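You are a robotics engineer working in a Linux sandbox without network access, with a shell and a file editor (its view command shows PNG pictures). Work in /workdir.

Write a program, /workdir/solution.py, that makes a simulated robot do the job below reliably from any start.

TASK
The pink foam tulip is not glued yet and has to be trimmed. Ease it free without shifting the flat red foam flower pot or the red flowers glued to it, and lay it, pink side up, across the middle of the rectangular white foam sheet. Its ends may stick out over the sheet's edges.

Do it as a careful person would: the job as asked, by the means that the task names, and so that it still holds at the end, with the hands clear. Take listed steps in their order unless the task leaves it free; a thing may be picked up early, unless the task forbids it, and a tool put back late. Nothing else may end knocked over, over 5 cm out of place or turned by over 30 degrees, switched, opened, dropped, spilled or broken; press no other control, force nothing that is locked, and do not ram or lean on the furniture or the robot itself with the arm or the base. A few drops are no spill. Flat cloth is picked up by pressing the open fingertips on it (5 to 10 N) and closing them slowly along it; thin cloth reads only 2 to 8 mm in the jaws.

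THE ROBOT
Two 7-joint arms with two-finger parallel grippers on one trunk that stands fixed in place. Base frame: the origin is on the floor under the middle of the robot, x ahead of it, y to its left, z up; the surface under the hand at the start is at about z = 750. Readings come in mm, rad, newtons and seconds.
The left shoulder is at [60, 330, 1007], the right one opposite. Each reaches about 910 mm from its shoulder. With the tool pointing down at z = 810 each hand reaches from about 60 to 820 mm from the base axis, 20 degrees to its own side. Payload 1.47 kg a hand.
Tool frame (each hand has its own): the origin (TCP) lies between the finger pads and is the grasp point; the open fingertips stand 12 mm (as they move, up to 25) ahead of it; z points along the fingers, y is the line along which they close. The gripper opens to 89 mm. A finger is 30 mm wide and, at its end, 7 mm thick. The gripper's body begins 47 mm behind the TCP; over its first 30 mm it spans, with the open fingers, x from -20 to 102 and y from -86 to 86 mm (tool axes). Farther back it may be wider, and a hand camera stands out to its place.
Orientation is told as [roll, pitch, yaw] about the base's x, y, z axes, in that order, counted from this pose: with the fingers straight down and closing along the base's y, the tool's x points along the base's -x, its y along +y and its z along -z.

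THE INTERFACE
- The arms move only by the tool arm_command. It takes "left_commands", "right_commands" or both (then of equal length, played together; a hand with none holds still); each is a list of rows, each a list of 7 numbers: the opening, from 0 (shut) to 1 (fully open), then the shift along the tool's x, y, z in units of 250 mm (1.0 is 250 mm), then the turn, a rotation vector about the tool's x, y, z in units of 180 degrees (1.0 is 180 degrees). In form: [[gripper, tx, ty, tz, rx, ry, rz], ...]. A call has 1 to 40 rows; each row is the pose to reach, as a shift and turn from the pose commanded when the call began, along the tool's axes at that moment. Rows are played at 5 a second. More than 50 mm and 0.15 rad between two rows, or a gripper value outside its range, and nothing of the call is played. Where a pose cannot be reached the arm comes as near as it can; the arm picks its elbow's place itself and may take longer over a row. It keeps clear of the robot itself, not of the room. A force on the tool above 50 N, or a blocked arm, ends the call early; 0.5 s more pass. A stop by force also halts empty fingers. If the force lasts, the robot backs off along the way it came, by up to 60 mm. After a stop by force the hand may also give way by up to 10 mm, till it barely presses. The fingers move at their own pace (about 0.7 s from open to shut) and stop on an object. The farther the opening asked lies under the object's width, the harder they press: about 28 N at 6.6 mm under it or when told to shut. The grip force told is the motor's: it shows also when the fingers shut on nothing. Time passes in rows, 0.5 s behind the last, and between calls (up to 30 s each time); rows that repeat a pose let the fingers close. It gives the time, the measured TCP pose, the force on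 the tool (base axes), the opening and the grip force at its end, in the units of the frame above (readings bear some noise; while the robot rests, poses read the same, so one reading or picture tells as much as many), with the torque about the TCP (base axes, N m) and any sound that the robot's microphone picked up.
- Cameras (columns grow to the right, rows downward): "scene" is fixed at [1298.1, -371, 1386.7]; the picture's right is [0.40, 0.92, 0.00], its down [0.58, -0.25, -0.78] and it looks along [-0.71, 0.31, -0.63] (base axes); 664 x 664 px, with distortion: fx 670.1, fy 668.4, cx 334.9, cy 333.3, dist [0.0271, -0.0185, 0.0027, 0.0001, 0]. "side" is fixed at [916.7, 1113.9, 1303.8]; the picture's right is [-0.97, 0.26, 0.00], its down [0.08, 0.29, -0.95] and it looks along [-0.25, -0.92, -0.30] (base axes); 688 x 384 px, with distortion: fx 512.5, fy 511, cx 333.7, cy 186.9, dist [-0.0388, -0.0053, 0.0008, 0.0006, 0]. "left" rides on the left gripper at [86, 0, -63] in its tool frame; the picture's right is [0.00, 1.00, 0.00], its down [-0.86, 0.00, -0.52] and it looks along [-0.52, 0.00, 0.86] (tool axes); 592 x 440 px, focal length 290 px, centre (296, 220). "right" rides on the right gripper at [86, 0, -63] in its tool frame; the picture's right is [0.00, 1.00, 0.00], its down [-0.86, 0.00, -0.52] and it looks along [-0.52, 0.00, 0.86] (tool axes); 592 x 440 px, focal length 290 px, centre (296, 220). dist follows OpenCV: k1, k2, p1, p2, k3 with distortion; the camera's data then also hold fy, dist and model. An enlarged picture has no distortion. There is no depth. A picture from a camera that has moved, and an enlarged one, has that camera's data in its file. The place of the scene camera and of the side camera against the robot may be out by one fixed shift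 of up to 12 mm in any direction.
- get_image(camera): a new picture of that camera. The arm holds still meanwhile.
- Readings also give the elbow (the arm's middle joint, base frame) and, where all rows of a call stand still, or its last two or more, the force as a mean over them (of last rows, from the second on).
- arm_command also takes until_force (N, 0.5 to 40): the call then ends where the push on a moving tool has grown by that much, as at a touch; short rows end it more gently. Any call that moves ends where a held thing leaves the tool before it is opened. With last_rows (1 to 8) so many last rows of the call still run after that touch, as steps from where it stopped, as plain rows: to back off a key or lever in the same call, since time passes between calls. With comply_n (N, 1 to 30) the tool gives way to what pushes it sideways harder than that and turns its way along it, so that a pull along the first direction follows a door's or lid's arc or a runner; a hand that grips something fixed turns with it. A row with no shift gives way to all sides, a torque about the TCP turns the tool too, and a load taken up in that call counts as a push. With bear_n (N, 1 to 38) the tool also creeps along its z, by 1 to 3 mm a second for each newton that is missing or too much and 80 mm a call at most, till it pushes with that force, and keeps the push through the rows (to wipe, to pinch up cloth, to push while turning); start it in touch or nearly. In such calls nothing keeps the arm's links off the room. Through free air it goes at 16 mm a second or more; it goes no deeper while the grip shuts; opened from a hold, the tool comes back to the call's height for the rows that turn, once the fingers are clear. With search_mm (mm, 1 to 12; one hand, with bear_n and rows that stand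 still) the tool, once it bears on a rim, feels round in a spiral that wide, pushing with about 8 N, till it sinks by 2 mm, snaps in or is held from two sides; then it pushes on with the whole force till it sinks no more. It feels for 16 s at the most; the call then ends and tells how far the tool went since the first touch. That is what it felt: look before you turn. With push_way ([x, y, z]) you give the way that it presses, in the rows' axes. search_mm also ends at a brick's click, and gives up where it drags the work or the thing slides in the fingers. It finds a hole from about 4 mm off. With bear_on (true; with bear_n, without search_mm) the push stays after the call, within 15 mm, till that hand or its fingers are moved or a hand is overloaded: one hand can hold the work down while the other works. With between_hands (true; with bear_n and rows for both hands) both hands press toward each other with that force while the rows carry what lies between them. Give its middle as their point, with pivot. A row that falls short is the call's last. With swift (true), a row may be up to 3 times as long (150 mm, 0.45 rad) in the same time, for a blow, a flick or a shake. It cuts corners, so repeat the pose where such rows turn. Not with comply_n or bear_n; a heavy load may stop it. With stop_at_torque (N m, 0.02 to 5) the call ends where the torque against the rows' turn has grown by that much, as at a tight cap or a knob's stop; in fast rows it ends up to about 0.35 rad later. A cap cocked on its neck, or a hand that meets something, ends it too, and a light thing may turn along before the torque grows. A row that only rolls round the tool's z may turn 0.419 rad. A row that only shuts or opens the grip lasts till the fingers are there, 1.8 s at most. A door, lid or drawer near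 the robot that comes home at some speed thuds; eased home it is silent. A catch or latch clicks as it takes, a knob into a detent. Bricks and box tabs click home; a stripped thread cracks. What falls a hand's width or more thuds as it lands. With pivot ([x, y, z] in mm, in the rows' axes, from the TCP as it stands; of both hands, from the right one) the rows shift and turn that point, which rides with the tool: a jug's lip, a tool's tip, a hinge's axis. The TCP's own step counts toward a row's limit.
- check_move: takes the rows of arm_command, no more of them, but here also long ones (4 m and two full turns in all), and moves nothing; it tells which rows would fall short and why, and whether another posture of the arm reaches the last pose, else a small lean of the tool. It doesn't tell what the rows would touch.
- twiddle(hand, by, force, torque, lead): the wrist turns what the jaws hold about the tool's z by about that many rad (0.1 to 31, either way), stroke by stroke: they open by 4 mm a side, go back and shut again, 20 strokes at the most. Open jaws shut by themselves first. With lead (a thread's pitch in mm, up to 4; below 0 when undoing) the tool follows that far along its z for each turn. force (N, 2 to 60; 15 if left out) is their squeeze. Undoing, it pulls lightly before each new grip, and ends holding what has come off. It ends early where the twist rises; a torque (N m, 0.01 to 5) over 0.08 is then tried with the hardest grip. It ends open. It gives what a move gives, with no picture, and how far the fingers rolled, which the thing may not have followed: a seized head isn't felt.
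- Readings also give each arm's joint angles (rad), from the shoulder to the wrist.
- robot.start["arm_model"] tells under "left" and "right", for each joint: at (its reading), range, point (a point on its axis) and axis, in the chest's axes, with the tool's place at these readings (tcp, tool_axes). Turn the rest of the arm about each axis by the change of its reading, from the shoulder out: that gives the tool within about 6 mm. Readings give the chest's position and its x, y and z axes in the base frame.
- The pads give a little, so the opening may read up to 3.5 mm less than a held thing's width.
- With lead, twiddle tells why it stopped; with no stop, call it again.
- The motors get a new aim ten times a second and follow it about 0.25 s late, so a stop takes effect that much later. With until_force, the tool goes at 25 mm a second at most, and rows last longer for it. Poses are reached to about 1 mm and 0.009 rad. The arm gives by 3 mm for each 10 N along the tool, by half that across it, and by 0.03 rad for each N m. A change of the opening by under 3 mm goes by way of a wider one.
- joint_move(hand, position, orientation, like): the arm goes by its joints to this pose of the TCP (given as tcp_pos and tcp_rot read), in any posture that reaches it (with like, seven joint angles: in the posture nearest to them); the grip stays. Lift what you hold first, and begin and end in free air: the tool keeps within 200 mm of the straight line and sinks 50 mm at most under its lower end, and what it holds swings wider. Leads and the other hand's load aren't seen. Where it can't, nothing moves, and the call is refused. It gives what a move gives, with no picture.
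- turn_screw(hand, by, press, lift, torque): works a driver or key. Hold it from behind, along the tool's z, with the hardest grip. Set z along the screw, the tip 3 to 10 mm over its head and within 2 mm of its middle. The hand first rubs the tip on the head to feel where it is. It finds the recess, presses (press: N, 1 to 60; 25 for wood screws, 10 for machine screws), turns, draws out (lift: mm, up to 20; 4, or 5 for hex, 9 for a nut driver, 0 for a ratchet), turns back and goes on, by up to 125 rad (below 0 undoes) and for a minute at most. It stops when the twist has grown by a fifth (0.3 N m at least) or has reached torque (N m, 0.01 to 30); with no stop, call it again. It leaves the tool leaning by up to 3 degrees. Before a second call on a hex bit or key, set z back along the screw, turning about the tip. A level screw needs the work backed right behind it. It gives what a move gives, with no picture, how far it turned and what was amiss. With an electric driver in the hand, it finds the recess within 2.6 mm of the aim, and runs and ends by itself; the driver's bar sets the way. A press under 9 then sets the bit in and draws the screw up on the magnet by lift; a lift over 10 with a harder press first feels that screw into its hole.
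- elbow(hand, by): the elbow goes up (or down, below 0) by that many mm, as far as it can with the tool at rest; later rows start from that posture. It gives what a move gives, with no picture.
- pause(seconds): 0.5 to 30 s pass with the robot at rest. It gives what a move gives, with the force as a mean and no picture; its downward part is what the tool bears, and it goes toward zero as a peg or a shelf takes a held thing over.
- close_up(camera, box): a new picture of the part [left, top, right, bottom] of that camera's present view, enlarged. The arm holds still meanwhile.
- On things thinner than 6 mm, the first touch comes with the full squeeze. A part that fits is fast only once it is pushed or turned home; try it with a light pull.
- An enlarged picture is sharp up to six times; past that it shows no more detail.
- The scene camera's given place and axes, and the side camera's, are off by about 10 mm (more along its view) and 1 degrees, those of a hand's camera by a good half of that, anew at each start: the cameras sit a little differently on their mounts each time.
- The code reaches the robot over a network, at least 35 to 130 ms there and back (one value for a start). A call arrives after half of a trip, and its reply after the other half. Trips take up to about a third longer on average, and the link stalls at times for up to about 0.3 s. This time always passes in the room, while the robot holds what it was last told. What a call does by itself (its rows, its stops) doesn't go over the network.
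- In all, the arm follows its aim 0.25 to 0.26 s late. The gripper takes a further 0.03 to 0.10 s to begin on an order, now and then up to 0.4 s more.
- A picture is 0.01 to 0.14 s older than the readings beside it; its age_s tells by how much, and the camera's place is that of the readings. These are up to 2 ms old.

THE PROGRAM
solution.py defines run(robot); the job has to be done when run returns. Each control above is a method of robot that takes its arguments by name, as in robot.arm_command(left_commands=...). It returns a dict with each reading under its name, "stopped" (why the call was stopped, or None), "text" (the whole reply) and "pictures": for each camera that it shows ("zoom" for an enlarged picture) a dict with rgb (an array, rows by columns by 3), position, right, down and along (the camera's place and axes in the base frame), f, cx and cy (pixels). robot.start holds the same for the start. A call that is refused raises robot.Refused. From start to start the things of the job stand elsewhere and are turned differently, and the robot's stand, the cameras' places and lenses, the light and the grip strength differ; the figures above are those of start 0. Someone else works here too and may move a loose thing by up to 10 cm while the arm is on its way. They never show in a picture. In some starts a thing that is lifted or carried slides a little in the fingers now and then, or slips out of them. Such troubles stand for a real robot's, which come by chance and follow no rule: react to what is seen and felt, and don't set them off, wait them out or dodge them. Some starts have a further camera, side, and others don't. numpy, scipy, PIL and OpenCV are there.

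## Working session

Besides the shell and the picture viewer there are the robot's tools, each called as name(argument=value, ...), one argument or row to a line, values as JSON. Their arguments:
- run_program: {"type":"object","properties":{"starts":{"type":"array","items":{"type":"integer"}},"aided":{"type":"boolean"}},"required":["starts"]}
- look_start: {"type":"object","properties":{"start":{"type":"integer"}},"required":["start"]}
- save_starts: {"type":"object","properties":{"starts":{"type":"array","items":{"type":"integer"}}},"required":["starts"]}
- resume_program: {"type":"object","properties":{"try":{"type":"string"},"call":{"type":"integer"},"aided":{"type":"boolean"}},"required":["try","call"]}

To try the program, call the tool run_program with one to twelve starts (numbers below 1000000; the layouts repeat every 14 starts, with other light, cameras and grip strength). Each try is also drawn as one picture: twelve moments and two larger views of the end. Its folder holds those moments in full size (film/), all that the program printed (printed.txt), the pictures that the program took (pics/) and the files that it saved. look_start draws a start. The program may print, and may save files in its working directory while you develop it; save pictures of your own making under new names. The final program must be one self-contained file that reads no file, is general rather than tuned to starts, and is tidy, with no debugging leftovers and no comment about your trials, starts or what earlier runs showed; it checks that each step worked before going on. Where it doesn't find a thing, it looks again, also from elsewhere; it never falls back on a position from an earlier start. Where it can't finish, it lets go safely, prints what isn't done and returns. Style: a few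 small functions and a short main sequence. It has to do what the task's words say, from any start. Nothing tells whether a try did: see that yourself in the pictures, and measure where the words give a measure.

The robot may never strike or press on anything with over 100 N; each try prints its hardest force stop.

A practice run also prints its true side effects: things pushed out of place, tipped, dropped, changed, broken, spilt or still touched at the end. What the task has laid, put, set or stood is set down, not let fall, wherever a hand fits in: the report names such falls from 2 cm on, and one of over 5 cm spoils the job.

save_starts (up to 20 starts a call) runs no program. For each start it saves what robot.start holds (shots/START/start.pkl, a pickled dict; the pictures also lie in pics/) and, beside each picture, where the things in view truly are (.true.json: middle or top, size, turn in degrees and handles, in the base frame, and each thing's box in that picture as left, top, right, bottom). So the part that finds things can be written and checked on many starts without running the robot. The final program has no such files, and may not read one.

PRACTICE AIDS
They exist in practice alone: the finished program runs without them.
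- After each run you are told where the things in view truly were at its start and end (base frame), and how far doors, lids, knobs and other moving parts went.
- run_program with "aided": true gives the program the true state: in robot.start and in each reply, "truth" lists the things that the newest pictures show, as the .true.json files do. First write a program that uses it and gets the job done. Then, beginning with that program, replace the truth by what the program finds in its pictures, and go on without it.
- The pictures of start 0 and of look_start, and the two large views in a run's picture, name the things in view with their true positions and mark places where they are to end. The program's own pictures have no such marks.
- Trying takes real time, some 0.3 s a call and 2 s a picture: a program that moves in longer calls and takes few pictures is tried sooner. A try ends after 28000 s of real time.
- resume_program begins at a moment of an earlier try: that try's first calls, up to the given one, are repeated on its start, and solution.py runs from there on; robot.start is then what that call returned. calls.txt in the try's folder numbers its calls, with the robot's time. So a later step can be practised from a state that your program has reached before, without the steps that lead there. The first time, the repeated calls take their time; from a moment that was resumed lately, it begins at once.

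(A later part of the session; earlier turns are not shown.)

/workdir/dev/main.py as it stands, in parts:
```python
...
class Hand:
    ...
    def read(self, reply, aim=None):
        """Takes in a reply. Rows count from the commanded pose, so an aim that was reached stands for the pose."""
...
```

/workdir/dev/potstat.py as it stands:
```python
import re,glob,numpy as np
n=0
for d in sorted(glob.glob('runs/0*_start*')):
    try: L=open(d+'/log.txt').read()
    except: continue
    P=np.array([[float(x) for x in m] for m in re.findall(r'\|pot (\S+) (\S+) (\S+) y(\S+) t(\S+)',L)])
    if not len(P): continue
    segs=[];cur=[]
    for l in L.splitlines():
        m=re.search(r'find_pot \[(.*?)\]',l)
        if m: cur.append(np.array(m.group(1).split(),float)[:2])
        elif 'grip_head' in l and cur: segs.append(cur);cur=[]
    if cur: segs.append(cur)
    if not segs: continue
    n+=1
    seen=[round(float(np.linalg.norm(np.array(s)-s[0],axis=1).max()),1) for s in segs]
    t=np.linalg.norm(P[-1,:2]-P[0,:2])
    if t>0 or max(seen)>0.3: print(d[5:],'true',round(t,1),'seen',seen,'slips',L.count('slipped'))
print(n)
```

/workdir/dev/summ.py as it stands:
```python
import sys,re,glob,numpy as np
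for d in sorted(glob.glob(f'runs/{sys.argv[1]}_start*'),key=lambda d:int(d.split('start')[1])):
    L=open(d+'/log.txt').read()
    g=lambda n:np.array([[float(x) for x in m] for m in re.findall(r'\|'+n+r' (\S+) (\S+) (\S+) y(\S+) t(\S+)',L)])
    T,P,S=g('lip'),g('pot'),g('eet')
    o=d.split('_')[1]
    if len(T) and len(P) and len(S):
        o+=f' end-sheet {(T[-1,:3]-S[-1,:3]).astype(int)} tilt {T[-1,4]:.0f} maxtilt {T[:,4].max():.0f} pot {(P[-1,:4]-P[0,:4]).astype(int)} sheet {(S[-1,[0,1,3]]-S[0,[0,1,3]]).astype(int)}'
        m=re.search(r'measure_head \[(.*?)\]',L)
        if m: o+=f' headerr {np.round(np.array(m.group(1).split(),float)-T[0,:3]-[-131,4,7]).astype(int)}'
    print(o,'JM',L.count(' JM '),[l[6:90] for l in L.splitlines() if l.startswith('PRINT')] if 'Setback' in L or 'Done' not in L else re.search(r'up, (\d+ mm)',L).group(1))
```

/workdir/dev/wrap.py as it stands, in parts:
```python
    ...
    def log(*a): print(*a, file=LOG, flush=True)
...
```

run_program(
  starts=[104,100,6,12,34,2],
  aided=true,
)

```text
start 104: the program ran to its end; ended at 121 s after 108 calls; force stops 0; side effects: none; picture: runs/024_start104/film.png
truly, at the start (base frame, mm): foam tulip middle [771.0, -45.0, 807.0], turned 90.0 degrees; small foam sheet middle [375.0, -47.0, 757.0], turned -57.0 degrees; foam flower pot middle [961.0, -83.0, 801.0], turned 90.0 degrees; foam offcut middle [628.0, 183.0, 789.0], turned 3.0 degrees; foam offcut middle [672.0, 179.0, 823.0], turned 94.0 degrees; foam offcut middle [629.0, 301.0, 819.0], turned 96.0 degrees; foam offcut middle [681.0, 172.0, 806.0], turned 67.0 degrees; foam offcut middle [654.0, 279.0, 810.0], turned 144.0 degrees; foam flower middle [785.0, 34.0, 791.0], turned 90.0 degrees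; foam flower middle [756.0, -17.0, 791.0], turned 90.0 degrees; foam offcut middle [728.0, 307.0, 828.0], turned 121.0 degrees; foam leaf middle [747.0, 117.0, 785.0], turned 126.0 degrees; foam offcut middle [642.0, 367.0, 786.0], turned 65.0 degrees; foam offcut middle [730.0, 288.0, 806.0], turned 101.0 degrees; foam leaf middle [756.0, 210.0, 786.0], turned 177.0 degrees; wooden box lid middle [650.0, -476.0, 819.0], turned to -0.0 degrees (shut 0.0, open 100.0)
truly, at the end (base frame, mm): foam tulip middle [367.0, -50.0, 770.0], turned -148.0 degrees; small foam sheet middle [375.0, -47.0, 757.0], turned -57.0 degrees; foam flower pot middle [961.0, -83.0, 801.0], turned 90.0 degrees; foam offcut middle [628.0, 183.0, 789.0], turned 3.0 degrees; scrap tub middle [340.0, -710.0, 785.0], turned 90.0 degrees; foam offcut middle [672.0, 179.0, 823.0], turned 94.0 degrees; foam offcut middle [629.0, 301.0, 819.0], turned 96.0 degrees; foam offcut middle [681.0, 172.0, 806.0], turned 67.0 degrees; foam offcut middle [654.0, 279.0, 810.0], turned 144.0 degrees; wooden box lid middle [650.0, -476.0, 819.0], turned to -0.0 degrees (shut 0.0, open 100.0); foam flower middle [756.0, -17.0, 791.0], turned 90.0 degrees; foam flower middle [785.0, 34.0, 791.0], turned 90.0 degrees; wooden box middle [650.0, -476.0, 781.0], turned 85.0 degrees; pencil middle [450.0, -790.0, 754.0], turned 96.0 degrees; foam flower middle [759.0, -95.0, 791.0], turned 90.0 degrees; foam leaf middle [747.0, 117.0, 785.0], turned 126.0 degrees
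truly, parts that move: wooden box lid turns from 0 (shut) to 100 (open) degrees: -0 at the start, -0 to -0 on the way, -0 at the end
Done: the tulip lies pink side up, 3 mm from the sheet's middle.

start 100: the program ran to its end; ended at 126 s after 107 calls; force stops 0; side effects: none; picture: runs/024_start100/film.png
truly, at the start (base frame, mm): foam tulip middle [771.0, -145.0, 807.0], turned 90.0 degrees; small foam sheet middle [329.0, 223.0, 756.0], turned 171.0 degrees; foam flower pot middle [961.0, -183.0, 801.0], turned 90.0 degrees; foam offcut middle [629.0, 201.0, 819.0], turned 96.0 degrees; foam flower middle [759.0, -195.0, 791.0], turned 90.0 degrees; foam flower middle [756.0, -117.0, 791.0], turned 90.0 degrees; foam offcut middle [654.0, 179.0, 810.0], turned 144.0 degrees; foam flower middle [761.0, -273.0, 791.0], turned 90.0 degrees; foam offcut middle [642.0, 267.0, 786.0], turned 65.0 degrees; foam offcut middle [628.0, 83.0, 789.0], turned 3.0 degrees; foam offcut middle [672.0, 79.0, 823.0], turned 94.0 degrees; foam bar middle [681.0, 278.0, 795.0], turned 29.0 degrees; foam scrap middle [689.0, 257.0, 793.0], turned 102.0 degrees; foam offcut middle [728.0, 207.0, 828.0], turned 121.0 degrees; foam flower middle [785.0, -66.0, 791.0], turned 90.0 degrees; foam offcut middle [681.0, 72.0, 806.0], turned 67.0 degrees
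truly, at the end (base frame, mm): foam tulip middle [322.0, 232.0, 769.0], turned 177.0 degrees; small foam sheet middle [329.0, 223.0, 756.0], turned 171.0 degrees; foam flower pot middle [961.0, -183.0, 801.0], turned 90.0 degrees; pot of red poster paint middle [300.0, 660.0, 771.0], turned 90.0 degrees; foam sheet offcut middle [624.0, 432.0, 766.0], turned 102.0 degrees; foam offcut middle [629.0, 201.0, 819.0], turned 96.0 degrees; foam offcut middle [642.0, 267.0, 786.0], turned 65.0 degrees; wooden box lid middle [650.0, -576.0, 819.0], turned to -0.0 degrees (shut 0.0, open 100.0); scrap tub middle [340.0, -810.0, 785.0], turned 90.0 degrees; foam bar middle [681.0, 278.0, 795.0], turned 29.0 degrees; wooden box middle [650.0, -576.0, 781.0], turned 85.0 degrees; foam offcut middle [654.0, 179.0, 810.0], turned 144.0 degrees
truly, parts that move: wooden box lid turns from 0 (shut) to 100 (open) degrees: -0 at the start, -0 to -0 on the way, -0 at the end
Done: the tulip lies pink side up, 19 mm from the sheet's middle.

start 6: the program ran to its end; ended at 124 s after 108 calls; force stops 0; side effects: none; picture: runs/024_start6/film.png
truly, at the start (base frame, mm): foam tulip middle [771.0, -45.0, 807.0], turned 90.0 degrees; small foam sheet middle [375.0, -47.0, 757.0], turned -57.0 degrees; foam flower pot middle [961.0, -83.0, 801.0], turned 90.0 degrees; foam flower middle [761.0, -173.0, 791.0], turned 90.0 degrees; foam offcut middle [628.0, 183.0, 789.0], turned 3.0 degrees; foam offcut middle [672.0, 179.0, 823.0], turned 94.0 degrees; wooden box lid middle [650.0, -476.0, 819.0], turned to -0.0 degrees (shut 0.0, open 100.0); foam offcut middle [629.0, 301.0, 819.0], turned 96.0 degrees; foam flower middle [759.0, -95.0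, 791.0], turned 90.0 degrees; foam offcut middle [681.0, 172.0, 806.0], turned 67.0 degrees; foam offcut middle [654.0, 279.0, 810.0], turned 144.0 degrees; wooden box middle [650.0, -476.0, 781.0], turned 85.0 degrees; foam flower middle [805.0, -213.0, 791.0], turned 90.0 degrees; foam flower middle [756.0, -17.0, 791.0], turned 90.0 degrees
truly, at the end (base frame, mm): foam tulip middle [377.0, -54.0, 770.0], turned -148.0 degrees; small foam sheet middle [375.0, -47.0, 757.0], turned -57.0 degrees; foam flower pot middle [961.0, -83.0, 801.0], turned 90.0 degrees; foam offcut middle [628.0, 183.0, 789.0], turned 3.0 degrees; foam offcut middle [672.0, 179.0, 823.0], turned 94.0 degrees; scrap tub middle [340.0, -710.0, 785.0], turned 90.0 degrees; foam offcut middle [681.0, 172.0, 806.0], turned 67.0 degrees; foam offcut middle [629.0, 301.0, 819.0], turned 96.0 degrees; foam offcut middle [654.0, 279.0, 810.0], turned 144.0 degrees; wooden box lid middle [650.0, -476.0, 819.0], turned to -0.0 degrees (shut 0.0, open 100.0); foam flower middle [756.0, -17.0, 791.0], turned 90.0 degrees; foam flower middle [785.0, 34.0, 791.0], turned 90.0 degrees; foam flower middle [759.0, -95.0, 791.0], turned 90.0 degrees; foam leaf middle [747.0, 117.0, 785.0], turned 126.0 degrees; wooden box middle [650.0, -476.0, 781.0], turned 85.0 degrees; pencil middle [450.0, -790.0, 754.0], turned 96.0 degrees
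truly, parts that move: wooden box lid turns from 0 (shut) to 100 (open) degrees: -0 at the start, -0 to -0 on the way, -0 at the end
Done: the tulip lies pink side up, 11 mm from the sheet's middle.

start 12: the program ran to its end; ended at 130 s after 108 calls; force stops 0; side effects: none; picture: runs/024_start12/film.png
truly, at the start (base frame, mm): foam tulip middle [821.0, -95.0, 807.0], turned 90.0 degrees; small foam sheet middle [372.0, 4.0, 756.0], turned -167.0 degrees; foam flower pot middle [1011.0, -133.0, 801.0], turned 90.0 degrees; foam flower middle [811.0, -223.0, 791.0], turned 90.0 degrees; foam flower middle [809.0, -145.0, 791.0], turned 90.0 degrees; foam flower middle [855.0, -263.0, 791.0], turned 90.0 degrees; foam offcut middle [679.0, 251.0, 819.0], turned 96.0 degrees; foam flower middle [806.0, -67.0, 791.0], turned 90.0 degrees; foam offcut middle [678.0, 133.0, 789.0], turned 3.0 degrees; wooden box lid middle [700.0, -526.0, 819.0], turned to -0.0 degrees (shut 0.0, open 100.0); foam offcut middle [722.0, 129.0, 823.0], turned 94.0 degrees; foam offcut middle [704.0, 229.0, 810.0], turned 144.0 degrees; foam offcut middle [731.0, 122.0, 806.0], turned 67.0 degrees; wooden box middle [700.0, -526.0, 781.0], turned 85.0 degrees; foam offcut middle [692.0, 317.0, 786.0], turned 65.0 degrees; foam flower middle [835.0, -16.0, 791.0], turned 90.0 degrees
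truly, at the end (base frame, mm): foam tulip middle [376.0, 6.0, 769.0], turned -160.0 degrees; small foam sheet middle [372.0, 4.0, 756.0], turned -167.0 degrees; foam flower pot middle [1011.0, -133.0, 801.0], turned 90.0 degrees; foam offcut middle [679.0, 251.0, 819.0], turned 96.0 degrees; foam offcut middle [678.0, 133.0, 789.0], turned 3.0 degrees; scrap tub middle [390.0, -760.0, 785.0], turned 90.0 degrees; foam offcut middle [722.0, 129.0, 823.0], turned 94.0 degrees; foam offcut middle [704.0, 229.0, 810.0], turned 144.0 degrees; foam offcut middle [731.0, 122.0, 806.0], turned 67.0 degrees; foam offcut middle [692.0, 317.0, 786.0], turned 65.0 degrees; wooden box lid middle [700.0, -526.0, 819.0], turned to -0.0 degrees (shut 0.0, open 100.0)
truly, parts that move: wooden box lid turns from 0 (shut) to 100 (open) degrees: -0 at the start, -0 to -0 on the way, -0 at the end
Done: the tulip lies pink side up, 10 mm from the sheet's middle.

start 34: the program ran to its end; ended at 121 s after 108 calls; force stops 0; side effects: none; picture: runs/024_start34/film.png
truly, at the start (base frame, mm): foam tulip middle [771.0, -45.0, 807.0], turned 90.0 degrees; small foam sheet middle [375.0, -47.0, 757.0], turned -57.0 degrees; foam flower pot middle [961.0, -83.0, 801.0], turned 90.0 degrees; foam offcut middle [628.0, 183.0, 789.0], turned 3.0 degrees; foam offcut middle [672.0, 179.0, 823.0], turned 94.0 degrees; foam offcut middle [629.0, 301.0, 819.0], turned 96.0 degrees; foam offcut middle [681.0, 172.0, 806.0], turned 67.0 degrees; foam offcut middle [654.0, 279.0, 810.0], turned 144.0 degrees; foam offcut middle [728.0, 307.0, 828.0], turned 121.0 degrees; foam offcut middle [642.0, 367.0, 786.0], turned 65.0 degrees; foam offcut middle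 [730.0, 288.0, 806.0], turned 101.0 degrees; foam flower middle [785.0, 34.0, 791.0], turned 90.0 degrees; foam scrap middle [689.0, 357.0, 793.0], turned 102.0 degrees; foam flower middle [756.0, -17.0, 791.0], turned 90.0 degrees; foam bar middle [681.0, 378.0, 795.0], turned 29.0 degrees; foam leaf middle [747.0, 117.0, 785.0], turned 126.0 degrees
truly, at the end (base frame, mm): foam tulip middle [383.0, -52.0, 770.0], turned -148.0 degrees; small foam sheet middle [375.0, -47.0, 757.0], turned -57.0 degrees; foam flower pot middle [961.0, -83.0, 801.0], turned 90.0 degrees; foam offcut middle [628.0, 183.0, 789.0], turned 3.0 degrees; foam offcut middle [672.0, 179.0, 823.0], turned 94.0 degrees; scrap tub middle [340.0, -710.0, 785.0], turned 90.0 degrees; foam offcut middle [681.0, 172.0, 806.0], turned 67.0 degrees; foam offcut middle [629.0, 301.0, 819.0], turned 96.0 degrees; foam offcut middle [654.0, 279.0, 810.0], turned 144.0 degrees; foam flower middle [756.0, -17.0, 791.0], turned 90.0 degrees; wooden box lid middle [650.0, -476.0, 819.0], turned to -0.0 degrees (shut 0.0, open 100.0); foam flower middle [785.0, 34.0, 791.0], turned 90.0 degrees; foam flower middle [759.0, -95.0, 791.0], turned 90.0 degrees; foam leaf middle [747.0, 117.0, 785.0], turned 126.0 degrees; wooden box middle [650.0, -476.0, 781.0], turned 85.0 degrees; pencil middle [450.0, -790.0, 754.0], turned 96.0 degrees
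truly, parts that move: wooden box lid turns from 0 (shut) to 100 (open) degrees: -0 at the start, -0 to -0 on the way, -0 at the end
Done: the tulip lies pink side up, 17 mm from the sheet's middle.

start 2: the program ran to its end; ended at 167 s after 137 calls; force stops 0; side effects: none; picture: runs/024_start2/film.png
truly, at the start (base frame, mm): foam tulip middle [771.0, -145.0, 807.0], turned 90.0 degrees; small foam sheet middle [329.0, 223.0, 756.0], turned 171.0 degrees; foam flower pot middle [961.0, -183.0, 801.0], turned 90.0 degrees; foam flower middle [759.0, -195.0, 791.0], turned 90.0 degrees; foam flower middle [756.0, -117.0, 791.0], turned 90.0 degrees; foam offcut middle [629.0, 201.0, 819.0], turned 96.0 degrees; foam flower middle [761.0, -273.0, 791.0], turned 90.0 degrees; foam offcut middle [654.0, 179.0, 810.0], turned 144.0 degrees; foam offcut middle [642.0, 267.0, 786.0], turned 65.0 degrees; foam flower middle [785.0, -66.0, 791.0], turned 90.0 degrees; foam offcut middle [628.0, 83.0, 789.0], turned 3.0 degrees; foam offcut middle [672.0, 79.0, 823.0], turned 94.0 degrees; foam bar middle [681.0, 278.0, 795.0], turned 29.0 degrees; foam offcut middle [681.0, 72.0, 806.0], turned 67.0 degrees; foam offcut middle [728.0, 207.0, 828.0], turned 121.0 degrees; foam scrap middle [689.0, 257.0, 793.0], turned 102.0 degrees
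truly, at the end (base frame, mm): foam tulip middle [327.0, 220.0, 769.0], turned 178.0 degrees; small foam sheet middle [329.0, 224.0, 756.0], turned 171.0 degrees; foam flower pot middle [961.0, -183.0, 801.0], turned 90.0 degrees; pot of red poster paint middle [300.0, 660.0, 771.0], turned 90.0 degrees; foam offcut middle [629.0, 201.0, 819.0], turned 96.0 degrees; foam sheet offcut middle [624.0, 432.0, 766.0], turned 102.0 degrees; foam offcut middle [642.0, 267.0, 786.0], turned 65.0 degrees; wooden box lid middle [650.0, -576.0, 819.0], turned to -0.0 degrees (shut 0.0, open 100.0); unpainted foam flower head middle [469.0, 661.0, 759.0], turned 104.0 degrees; scrap tub middle [340.0, -810.0, 785.0], turned 90.0 degrees; foam bar middle [681.0, 278.0, 795.0], turned 29.0 degrees; foam offcut middle [654.0, 179.0, 810.0], turned 144.0 degrees; wooden box middle [650.0, -576.0, 781.0], turned 85.0 degrees; foam scrap middle [689.0, 257.0, 793.0], turned 102.0 degrees
truly, parts that move: wooden box lid turns from 0 (shut) to 100 (open) degrees: -0 at the start, -0 to -0 on the way, -0 at the end
Setback: the tulip slipped out of the fingers.
Done: the tulip lies pink side up, 1 mm from the sheet's middle.
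```

```bash
cd /workdir; python dev/summ.py 024; python dev/potstat.py | tail -4; python - <<'EOF'
import re,glob,numpy as np
for d in sorted(glob.glob('/workdir/runs/02[04]_start*')):
    L=open(d+'/log.txt').read()
    R=np.array([[float(x) for x in m] for m in re.findall(r'draw_out>carry  R (\S+) (\S+) (\S+) / (\S+) (\S+) (\S+) w \S+ (\S+)',L)])
    k=np.arange(len(R)); res=R[:,:6]-np.array([np.polyval(np.polyfit(k,R[:,i],1),k) for i in range(6)]).T
    print(d[-12:],len(R),'rms',np.round(res.std(0)*[1,1,1,1e3,1e3,1e3],1),'tip z rms',round((res[:,2]+305*res[:,4]).std(),1),'grip',round(R[:,6].mean(),1))
EOF
for s in 100 34 6 12; do echo == $s; tail -6 runs/024_start$s/log.txt | cut -c1-200; done; grep -E "feel_top|grip_head|draw_out" runs/024_start12/log.txt | cut -c1-150
```

```text
start2 end-sheet [-2 -4 13] tilt 0 maxtilt 12 pot [0 0 0 0] sheet [0 1 0] headerr [ 3 -1 12] JM 5 ['Setback: the tulip slipped out of the fingers.', "Done: the tulip lies pink side up, 1 mm from the sheet's middle."]
start6 end-sheet [ 2 -7 13] tilt 0 maxtilt 11 pot [0 0 0 0] sheet [0 0 0] headerr [3 0 5] JM 3 11 mm
start12 end-sheet [ 4  2 13] tilt 0 maxtilt 11 pot [0 0 0 0] sheet [0 0 0] headerr [ 4  0 15] JM 3 10 mm
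start34 end-sheet [ 8 -5 13] tilt 0 maxtilt 12 pot [0 0 0 0] sheet [0 0 0] headerr [ 4 -1  4] JM 3 17 mm
start100 end-sheet [-7  9 13] tilt 0 maxtilt 12 pot [0 0 0 0] sheet [0 0 0] headerr [3 0 5] JM 3 19 mm
start104 end-sheet [-8 -3 13] tilt 0 maxtilt 11 pot [0 0 0 0] sheet [0 0 0] headerr [4 0 2] JM 3 3 mm
018_start34 true 1.4 seen [0.9] slips 0
018_start35 true 1.0 seen [0.0] slips 0
024_start12 true 0.0 seen [0.6] slips 0
57
020_start100 9 rms [0.5 0.7 0.4 5.7 2.3 0.5] tip z rms 0.8 grip 3.1
020_start103 9 rms [0.6 0.7 0.8 2.5 2.5 4.4] tip z rms 1.1 grip 2.3
020_start104 9 rms [0.5 0.9 0.6 3.7 3.3 3.5] tip z rms 1.2 grip 3.1
024_start100 24 rms [0.3 0.4 0.4 2.5 2.  0.6] tip z rms 0.6 grip 3.1
024_start104 24 rms [0.5 0.5 0.4 2.6 2.6 0.5] tip z rms 1.0 grip 3.2
/024_start12 24 rms [0.4 0.4 0.4 2.7 2.3 0.5] tip z rms 0.8 grip 4.5
s/024_start2 25 rms [1.1 0.6 0.4 1.1 2.6 1.5] tip z rms 0.9 grip 3.0
/024_start34 24 rms [0.3 0.4 0.5 2.1 2.1 0.8] tip z rms 0.8 grip 3.7
s/024_start6 24 rms [0.5 0.6 0.6 1.9 2.8 0.6] tip z rms 0.9 grip 4.8
== 100
104 124s stand_aside>travel JM R 339.8 -520.1 1080.7 / 0.001 0.496 -1.574 w 88.7 0.0 Fz -0.9 E -21 -602 1090 j7 -1.265  |lip 322 232 769 y177 t0 |pot 961 -183 801 y90 t0 |eet 329 223 756 y171 t0 
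106 126s g>check_laid  L 323.3 386.8 1018.2 / -0.003 0.712 1.574 w 88.8 0.0 Fz 0.0  |lip 322 232 769 y177 t0 |pot 961 -183 801 y90 t0 |eet 329 223 756 y171 t0 
   = find_sheet [323.6 231.8 762. ] 1.4
   = find_head [304.77 118.33 776.  ] 1.44 4605.0
   = check_laid 19.13
PRINT Done: the tulip lies pink side up, 19 mm from the sheet's middle.
== 34
105 120s stand_aside>travel JM R 339.7 -520.2 1079.9 / 0.0 0.497 -1.573 w 88.8 0.1 Fz -0.6 E -22 -603 1092 j7 -1.267  |lip 383 -52 770 y-148 t0 |pot 961 -83 801 y90 t0 |eet 375 -47 757 y-57 t0 
107 121s g>check_laid  L 380.6 103.3 1017.2 / 0.002 0.717 1.574 w 88.9 0.0 Fz -0.3  |lip 383 -52 770 y-148 t0 |pot 961 -83 801 y90 t0 |eet 375 -47 757 y-57 t0 
   = find_sheet [380.6 -49.8 762. ] 0.56
   = find_head [ 455.19 -165.79  776.  ] 1.97 5109.0
   = check_laid 16.71
PRINT Done: the tulip lies pink side up, 17 mm from the sheet's middle.
== 6
105 122s stand_aside>travel JM R 340.7 -519.8 1080.1 / -0.003 0.499 -1.574 w 88.9 0.1 Fz 0.7 E -19 -602 1091 j7 -1.267  |lip 377 -54 770 y-148 t0 |pot 961 -83 801 y90 t0 |eet 375 -47 757 y-57 t0 
107 124s g>check_laid  L 376.9 101.7 1017.1 / 0.0 0.716 1.569 w 88.8 0.0 Fz -0.4  |lip 377 -54 770 y-148 t0 |pot 961 -83 801 y90 t0 |eet 375 -47 757 y-57 t0 
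   = find_sheet [378.2 -48.8 762. ] 0.56
   = find_head [ 446.53 -169.3   776.  ] 1.98 5214.0
   = check_laid 10.95
PRINT Done: the tulip lies pink side up, 11 mm from the sheet's middle.
== 12
105 129s stand_aside>travel JM R 339.6 -521.1 1080.0 / -0.002 0.499 -1.573 w 88.6 0.2 Fz -0.2 E -23 -603 1095 j7 -1.267  |lip 376 6 769 y-160 t0 |pot 1011 -133 801 y90 t0 |eet 372 4 756 y-167 t0 
107 130s g>check_laid  L 374.9 160.7 1018.7 / 0.0 0.719 1.567 w 88.5 0.0 Fz -0.1  |lip 376 6 769 y-160 t0 |pot 1011 -133 801 y90 t0 |eet 372 4 756 y-167 t0 
   = find_sheet [375.8   7.  762. ] 1.82
   = find_head [ 419.12 -111.75  776.  ] 1.79 4888.0
   = check_laid 9.64
PRINT Done: the tulip lies pink side up, 10 mm from the sheet's middle.
20 22s g>feel_top  R 663.5 -76.3 931.0 / -0.002 0.544 2.707 w 0.0 19.4 Fz -0.1  |lip 821 -95 807 y90 t0 |pot 1011 -133 801 y90 t0 |eet 372 4 756 y-167
22 24s g>feel_top  R 693.2 -90.7 888.8 / 0.0 0.0 3.045 w 0.0 19.7 Fz 0.9  |lip 821 -95 807 y90 t0 |pot 1011 -133 801 y90 t0 |eet 372 4 756 y-167 t0 
23 30s g>feel_top  R 693.1 -91.1 867.3 / 0.0 0.0 3.044 w 0.0 19.9 Fz 0.2  |lip 821 -95 807 y90 t0 |pot 1011 -133 801 y90 t0 |eet 372 4 756 y-167 t0 
24 37s g>feel_top  R 693.8 -91.1 844.5 / 0.0 0.0 3.044 w 0.0 19.8 Fz 0.5  |lip 821 -95 807 y90 t0 |pot 1011 -133 801 y90 t0 |eet 372 4 756 y-167 t0 
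25 40s g>feel_top  R 694.0 -91.3 838.4 / 0.0 0.0 3.044 w 0.0 21.9 Fz 0.7  |lip 821 -95 807 y90 t0 |pot 1011 -133 801 y90 t0 |eet 372 4 756 y-167 t0 ST
26 41s g>feel_top  R 693.7 -91.2 859.1 / -0.002 0.002 3.044 w 0.0 19.7 Fz -0.2  |lip 821 -95 807 y90 t0 |pot 1011 -133 801 y90 t0 |eet 372 4 756 y-167
   = feel_top 814.14
27 43s grip_head>jaws  R 693.7 -91.5 857.9 / 0.0 0.0 3.044 w 81.7 0.0 Fz -1.2  |lip 821 -95 807 y90 t0 |pot 1011 -133 801 y90 t0 |eet 372 4 756 y-167 
29 44s grip_head>travel  R 692.7 -90.8 873.8 / 0.0 0.0 3.042 w 81.7 0.1 Fz -0.7  |lip 821 -95 807 y90 t0 |pot 1011 -133 801 y90 t0 |eet 372 4 756 y-16
31 51s grip_head>move  R 693.2 -90.8 817.8 / -0.002 0.001 3.044 w 82.1 0.0 Fz 0.0  |lip 821 -95 807 y90 t0 |pot 1011 -133 801 y90 t0 |eet 372 4 756 y-
32 53s grip_head>move  R 693.5 -91.2 823.2 / -0.002 0.0 3.042 w 82.1 0.0 Fz -0.2  |lip 821 -95 807 y90 t0 |pot 1011 -133 801 y90 t0 |eet 372 4 756 y-1
33 54s grip_head>jaws  R 693.4 -91.0 823.2 / -0.002 0.0 3.044 w 65.9 0.0 Fz -0.1  |lip 821 -95 807 y90 t0 |pot 1011 -133 801 y90 t0 |eet 372 4 756 y-1
34 55s grip_head>jaws  R 693.4 -91.0 823.4 / -0.002 0.001 3.044 w 62.7 9.8 Fz -0.4  |lip 821 -95 807 y90 t0 |pot 1011 -133 801 y90 t0 |eet 372 4 756 y
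35 57s grip_head>jaws  R 693.5 -91.0 823.4 / -0.002 0.001 3.044 w 63.1 4.8 Fz 0.7  |lip 821 -95 807 y90 t0 |pot 1011 -133 801 y90 t0 |eet 372 4 756 y-
37 58s draw_out>carry  R 693.2 -91.1 826.7 / -0.005 -0.007 3.044 w 63.1 4.4 Fz -0.6  |lip 821 -95 810 y90 t1 |pot 1011 -133 801 y90 t0 |eet 372 4 756 
39 60s draw_out>carry  R 689.0 -90.7 827.8 / -0.005 -0.007 3.044 w 63.1 4.5 Fz -0.1  |lip 816 -95 810 y90 t1 |pot 1011 -133 801 y90 t0 |eet 372 4 756 
41 61s draw_out>carry  R 685.7 -89.9 827.7 / 0.004 -0.009 3.044 w 63.1 3.8 Fz -0.3  |lip 813 -94 810 y90 t1 |pot 1011 -133 801 y90 t0 |eet 372 4 756 y
43 63s draw_out>carry  R 682.3 -90.1 827.8 / 0.004 -0.009 3.042 w 63.1 3.9 Fz -0.4  |lip 810 -94 810 y90 t1 |pot 1011 -133 801 y90 t0 |eet 372 4 756 y
45 64s draw_out>carry  R 678.9 -88.8 827.9 / 0.004 -0.009 3.042 w 63.1 4.6 Fz -0.1  |lip 806 -93 810 y90 t1 |pot 1011 -133 801 y90 t0 |eet 372 4 756 y
47 66s draw_out>carry  R 674.1 -88.7 828.5 / 0.004 -0.009 3.042 w 63.1 4.4 Fz -0.1  |lip 802 -93 811 y90 t1 |pot 1011 -133 801 y90 t0 |eet 372 4 756 y
49 67s draw_out>carry  R 669.9 -88.2 829.3 / 0.0 -0.018 3.042 w 63.1 4.3 Fz 0.2  |lip 797 -92 811 y90 t1 |pot 1011 -133 801 y90 t0 |eet 372 4 756 y-16
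51 69s draw_out>carry  R 666.2 -88.7 828.9 / 0.0 -0.018 3.042 w 63.1 4.8 Fz -0.8  |lip 793 -93 811 y90 t1 |pot 1011 -133 801 y90 t0 |eet 372 4 756 y-1
53 70s draw_out>carry  R 662.3 -87.9 829.4 / 0.0 -0.018 3.042 w 63.1 4.9 Fz 0.2  |lip 790 -92 811 y90 t1 |pot 1011 -133 801 y90 t0 |eet 372 4 756 y-16
55 72s draw_out>carry  R 658.5 -87.2 830.1 / 0.0 -0.018 3.042 w 63.1 4.9 Fz 0.2  |lip 786 -92 812 y90 t1 |pot 1011 -133 801 y90 t0 |eet 372 4 756 y-16
57 73s draw_out>carry  R 655.8 -86.9 830.1 / 0.0 -0.018 3.042 w 63.1 4.4 Fz 0.4  |lip 783 -91 812 y90 t1 |pot 1011 -133 801 y90 t0 |eet 372 4 756 y-16
59 75s draw_out>carry  R 650.8 -86.3 830.4 / 0.0 -0.018 3.042 w 63.1 4.5 Fz -0.3  |lip 778 -91 812 y90 t1 |pot 1011 -133 801 y90 t0 |eet 372 4 756 y-1
61 76s draw_out>carry  R 647.3 -86.4 831.4 / 0.0 -0.018 3.042 w 63.1 4.8 Fz -0.4  |lip 774 -91 813 y90 t1 |pot 1011 -133 801 y90 t0 |eet 372 4 756 y-1
63 78s draw_out>carry  R 643.4 -85.1 832.2 / 0.0 -0.018 3.042 w 63.5 5.0 Fz -0.1  |lip 771 -89 814 y90 t1 |pot 1011 -133 801 y90 t0 |eet 372 4 756 y-1
65 79s draw_out>carry  R 639.1 -84.8 831.7 / 0.0 -0.018 3.042 w 63.5 4.8 Fz 0.1  |lip 766 -89 813 y90 t1 |pot 1011 -133 801 y90 t0 |eet 372 4 756 y-16
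67 81s draw_out>carry  R 634.8 -85.0 831.9 / 0.0 -0.018 3.042 w 63.2 4.7 Fz 0.4  |lip 762 -89 813 y90 t1 |pot 1011 -133 801 y90 t0 |eet 372 4 756 y-16
69 82s draw_out>carry  R 631.2 -84.0 832.0 / -0.003 -0.026 3.042 w 63.2 4.4 Fz 0.1  |lip 759 -88 813 y90 t2 |pot 1011 -133 801 y90 t0 |eet 372 4 756 y
71 84s draw_out>carry  R 627.3 -84.0 832.4 / -0.003 -0.026 3.042 w 63.2 4.3 Fz -0.7  |lip 754 -88 813 y90 t2 |pot 1011 -133 801 y90 t0 |eet 372 4 756 
73 86s draw_out>carry  R 623.9 -84.2 832.7 / -0.003 -0.024 3.042 w 63.6 4.4 Fz -0.1  |lip 751 -88 813 y90 t2 |pot 1011 -133 801 y90 t0 |eet 372 4 756 
75 87s draw_out>carry  R 619.5 -83.4 833.7 / -0.003 -0.026 3.042 w 63.5 4.6 Fz 0.0  |lip 747 -87 814 y90 t2 |pot 1011 -133 801 y90 t0 |eet 372 4 756 y
77 89s draw_out>carry  R 615.7 -83.2 833.2 / -0.003 -0.026 3.042 w 63.7 4.4 Fz -0.5  |lip 743 -87 814 y90 t2 |pot 1011 -133 801 y90 t0 |eet 372 4 756 
79 90s draw_out>carry  R 611.9 -82.6 833.3 / -0.003 -0.024 3.042 w 63.7 4.2 Fz -0.3  |lip 739 -87 814 y90 t2 |pot 1011 -133 801 y90 t0 |eet 372 4 756 
81 92s draw_out>carry  R 609.1 -80.8 834.5 / 0.003 -0.028 3.042 w 63.3 4.4 Fz 0.0  |lip 736 -85 815 y90 t2 |pot 1011 -133 801 y90 t0 |eet 372 4 756 y-
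83 93s draw_out>carry  R 604.3 -81.4 834.6 / 0.003 -0.03 3.042 w 63.6 4.4 Fz -1.0  |lip 731 -86 814 y90 t2 |pot 1011 -133 801 y90 t0 |eet 372 4 756 y-
```

```bash
cd /workdir && cp dev/main.py solution.py && python -m py_compile solution.py && awk 'length>120' solution.py; diff dev/main_v019.py solution.py; md5sum solution.py
```

```text
14a15
> SKEW = 0.06  # the middle of the tulip's outline lies a little beside the line of its head
64c65,66
<     def read(self, reply):
---
>     def read(self, reply, aim=None):
>         """Takes in a reply. Rows count from the commanded pose, so an aim that was reached stands for the pose."""
67a70,71
>         if aim and not reply["stopped"] and np.linalg.norm(self.pos - aim[0]) < 5:
>             self.pos, self.axes = aim
70c74
<     def rows(self, pos, angles, step):
---
>     def rows(self, pos, axes, step):
72c76
<         turn = Rotation.from_matrix(self.axes.T @ tool_axes(angles)).as_rotvec() if angles else np.zeros(3)
---
>         turn = Rotation.from_matrix(self.axes.T @ axes).as_rotvec()
80c84,85
<         return self.read(self.robot.arm_command(**self.rows(pos, angles, step), **guard))
---
>         aim = pos, tool_axes(angles) if angles else self.axes
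>         return self.read(self.robot.arm_command(**self.rows(*aim, step), **guard), aim)
91,93c96,97
<         if not straight or "fall short" in self.robot.check_move(**self.rows(pos, angles, 35))["text"]:
<             self.read(self.robot.joint_move(hand=self.side, position=pos.tolist(), orientation=angles, like=ELBOW_UP))
<         else:
---
>         aim = pos, tool_axes(angles)
>         if straight and "fall short" not in self.robot.check_move(**self.rows(*aim, 35))["text"]:
94a99,101
>         else:
>             reply = self.robot.joint_move(hand=self.side, position=pos.tolist(), orientation=angles, like=ELBOW_UP)
>             self.read(reply, aim)
274c281
<     for drawn in np.linspace(0, distance, 2 + int(distance / 12)):
---
>     for drawn in np.linspace(0, distance, 2 + int(distance / 4)):
277c284
<         require(gap(find_pot(robot, near), pot) < 4, "the pot began to follow the tulip")
---
>         require(gap(find_pot(robot, near), pot) < 1.5, "the pot began to follow the tulip")
310c317
<         goal = sheet - TO_MIDDLE * toward(lay) + HELD_HEIGHT * UP
---
>         goal = sheet - TO_MIDDLE * toward(lay + SKEW) + HELD_HEIGHT * UP
333c340
<     off = gap(found[0] + TO_MIDDLE * toward(found[1]), sheet)
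---
>     off = gap(found[0] + TO_MIDDLE * toward(found[1] + SKEW), sheet)
daf81d0b20d54566e517ba9b691e93b3  solution.py
```

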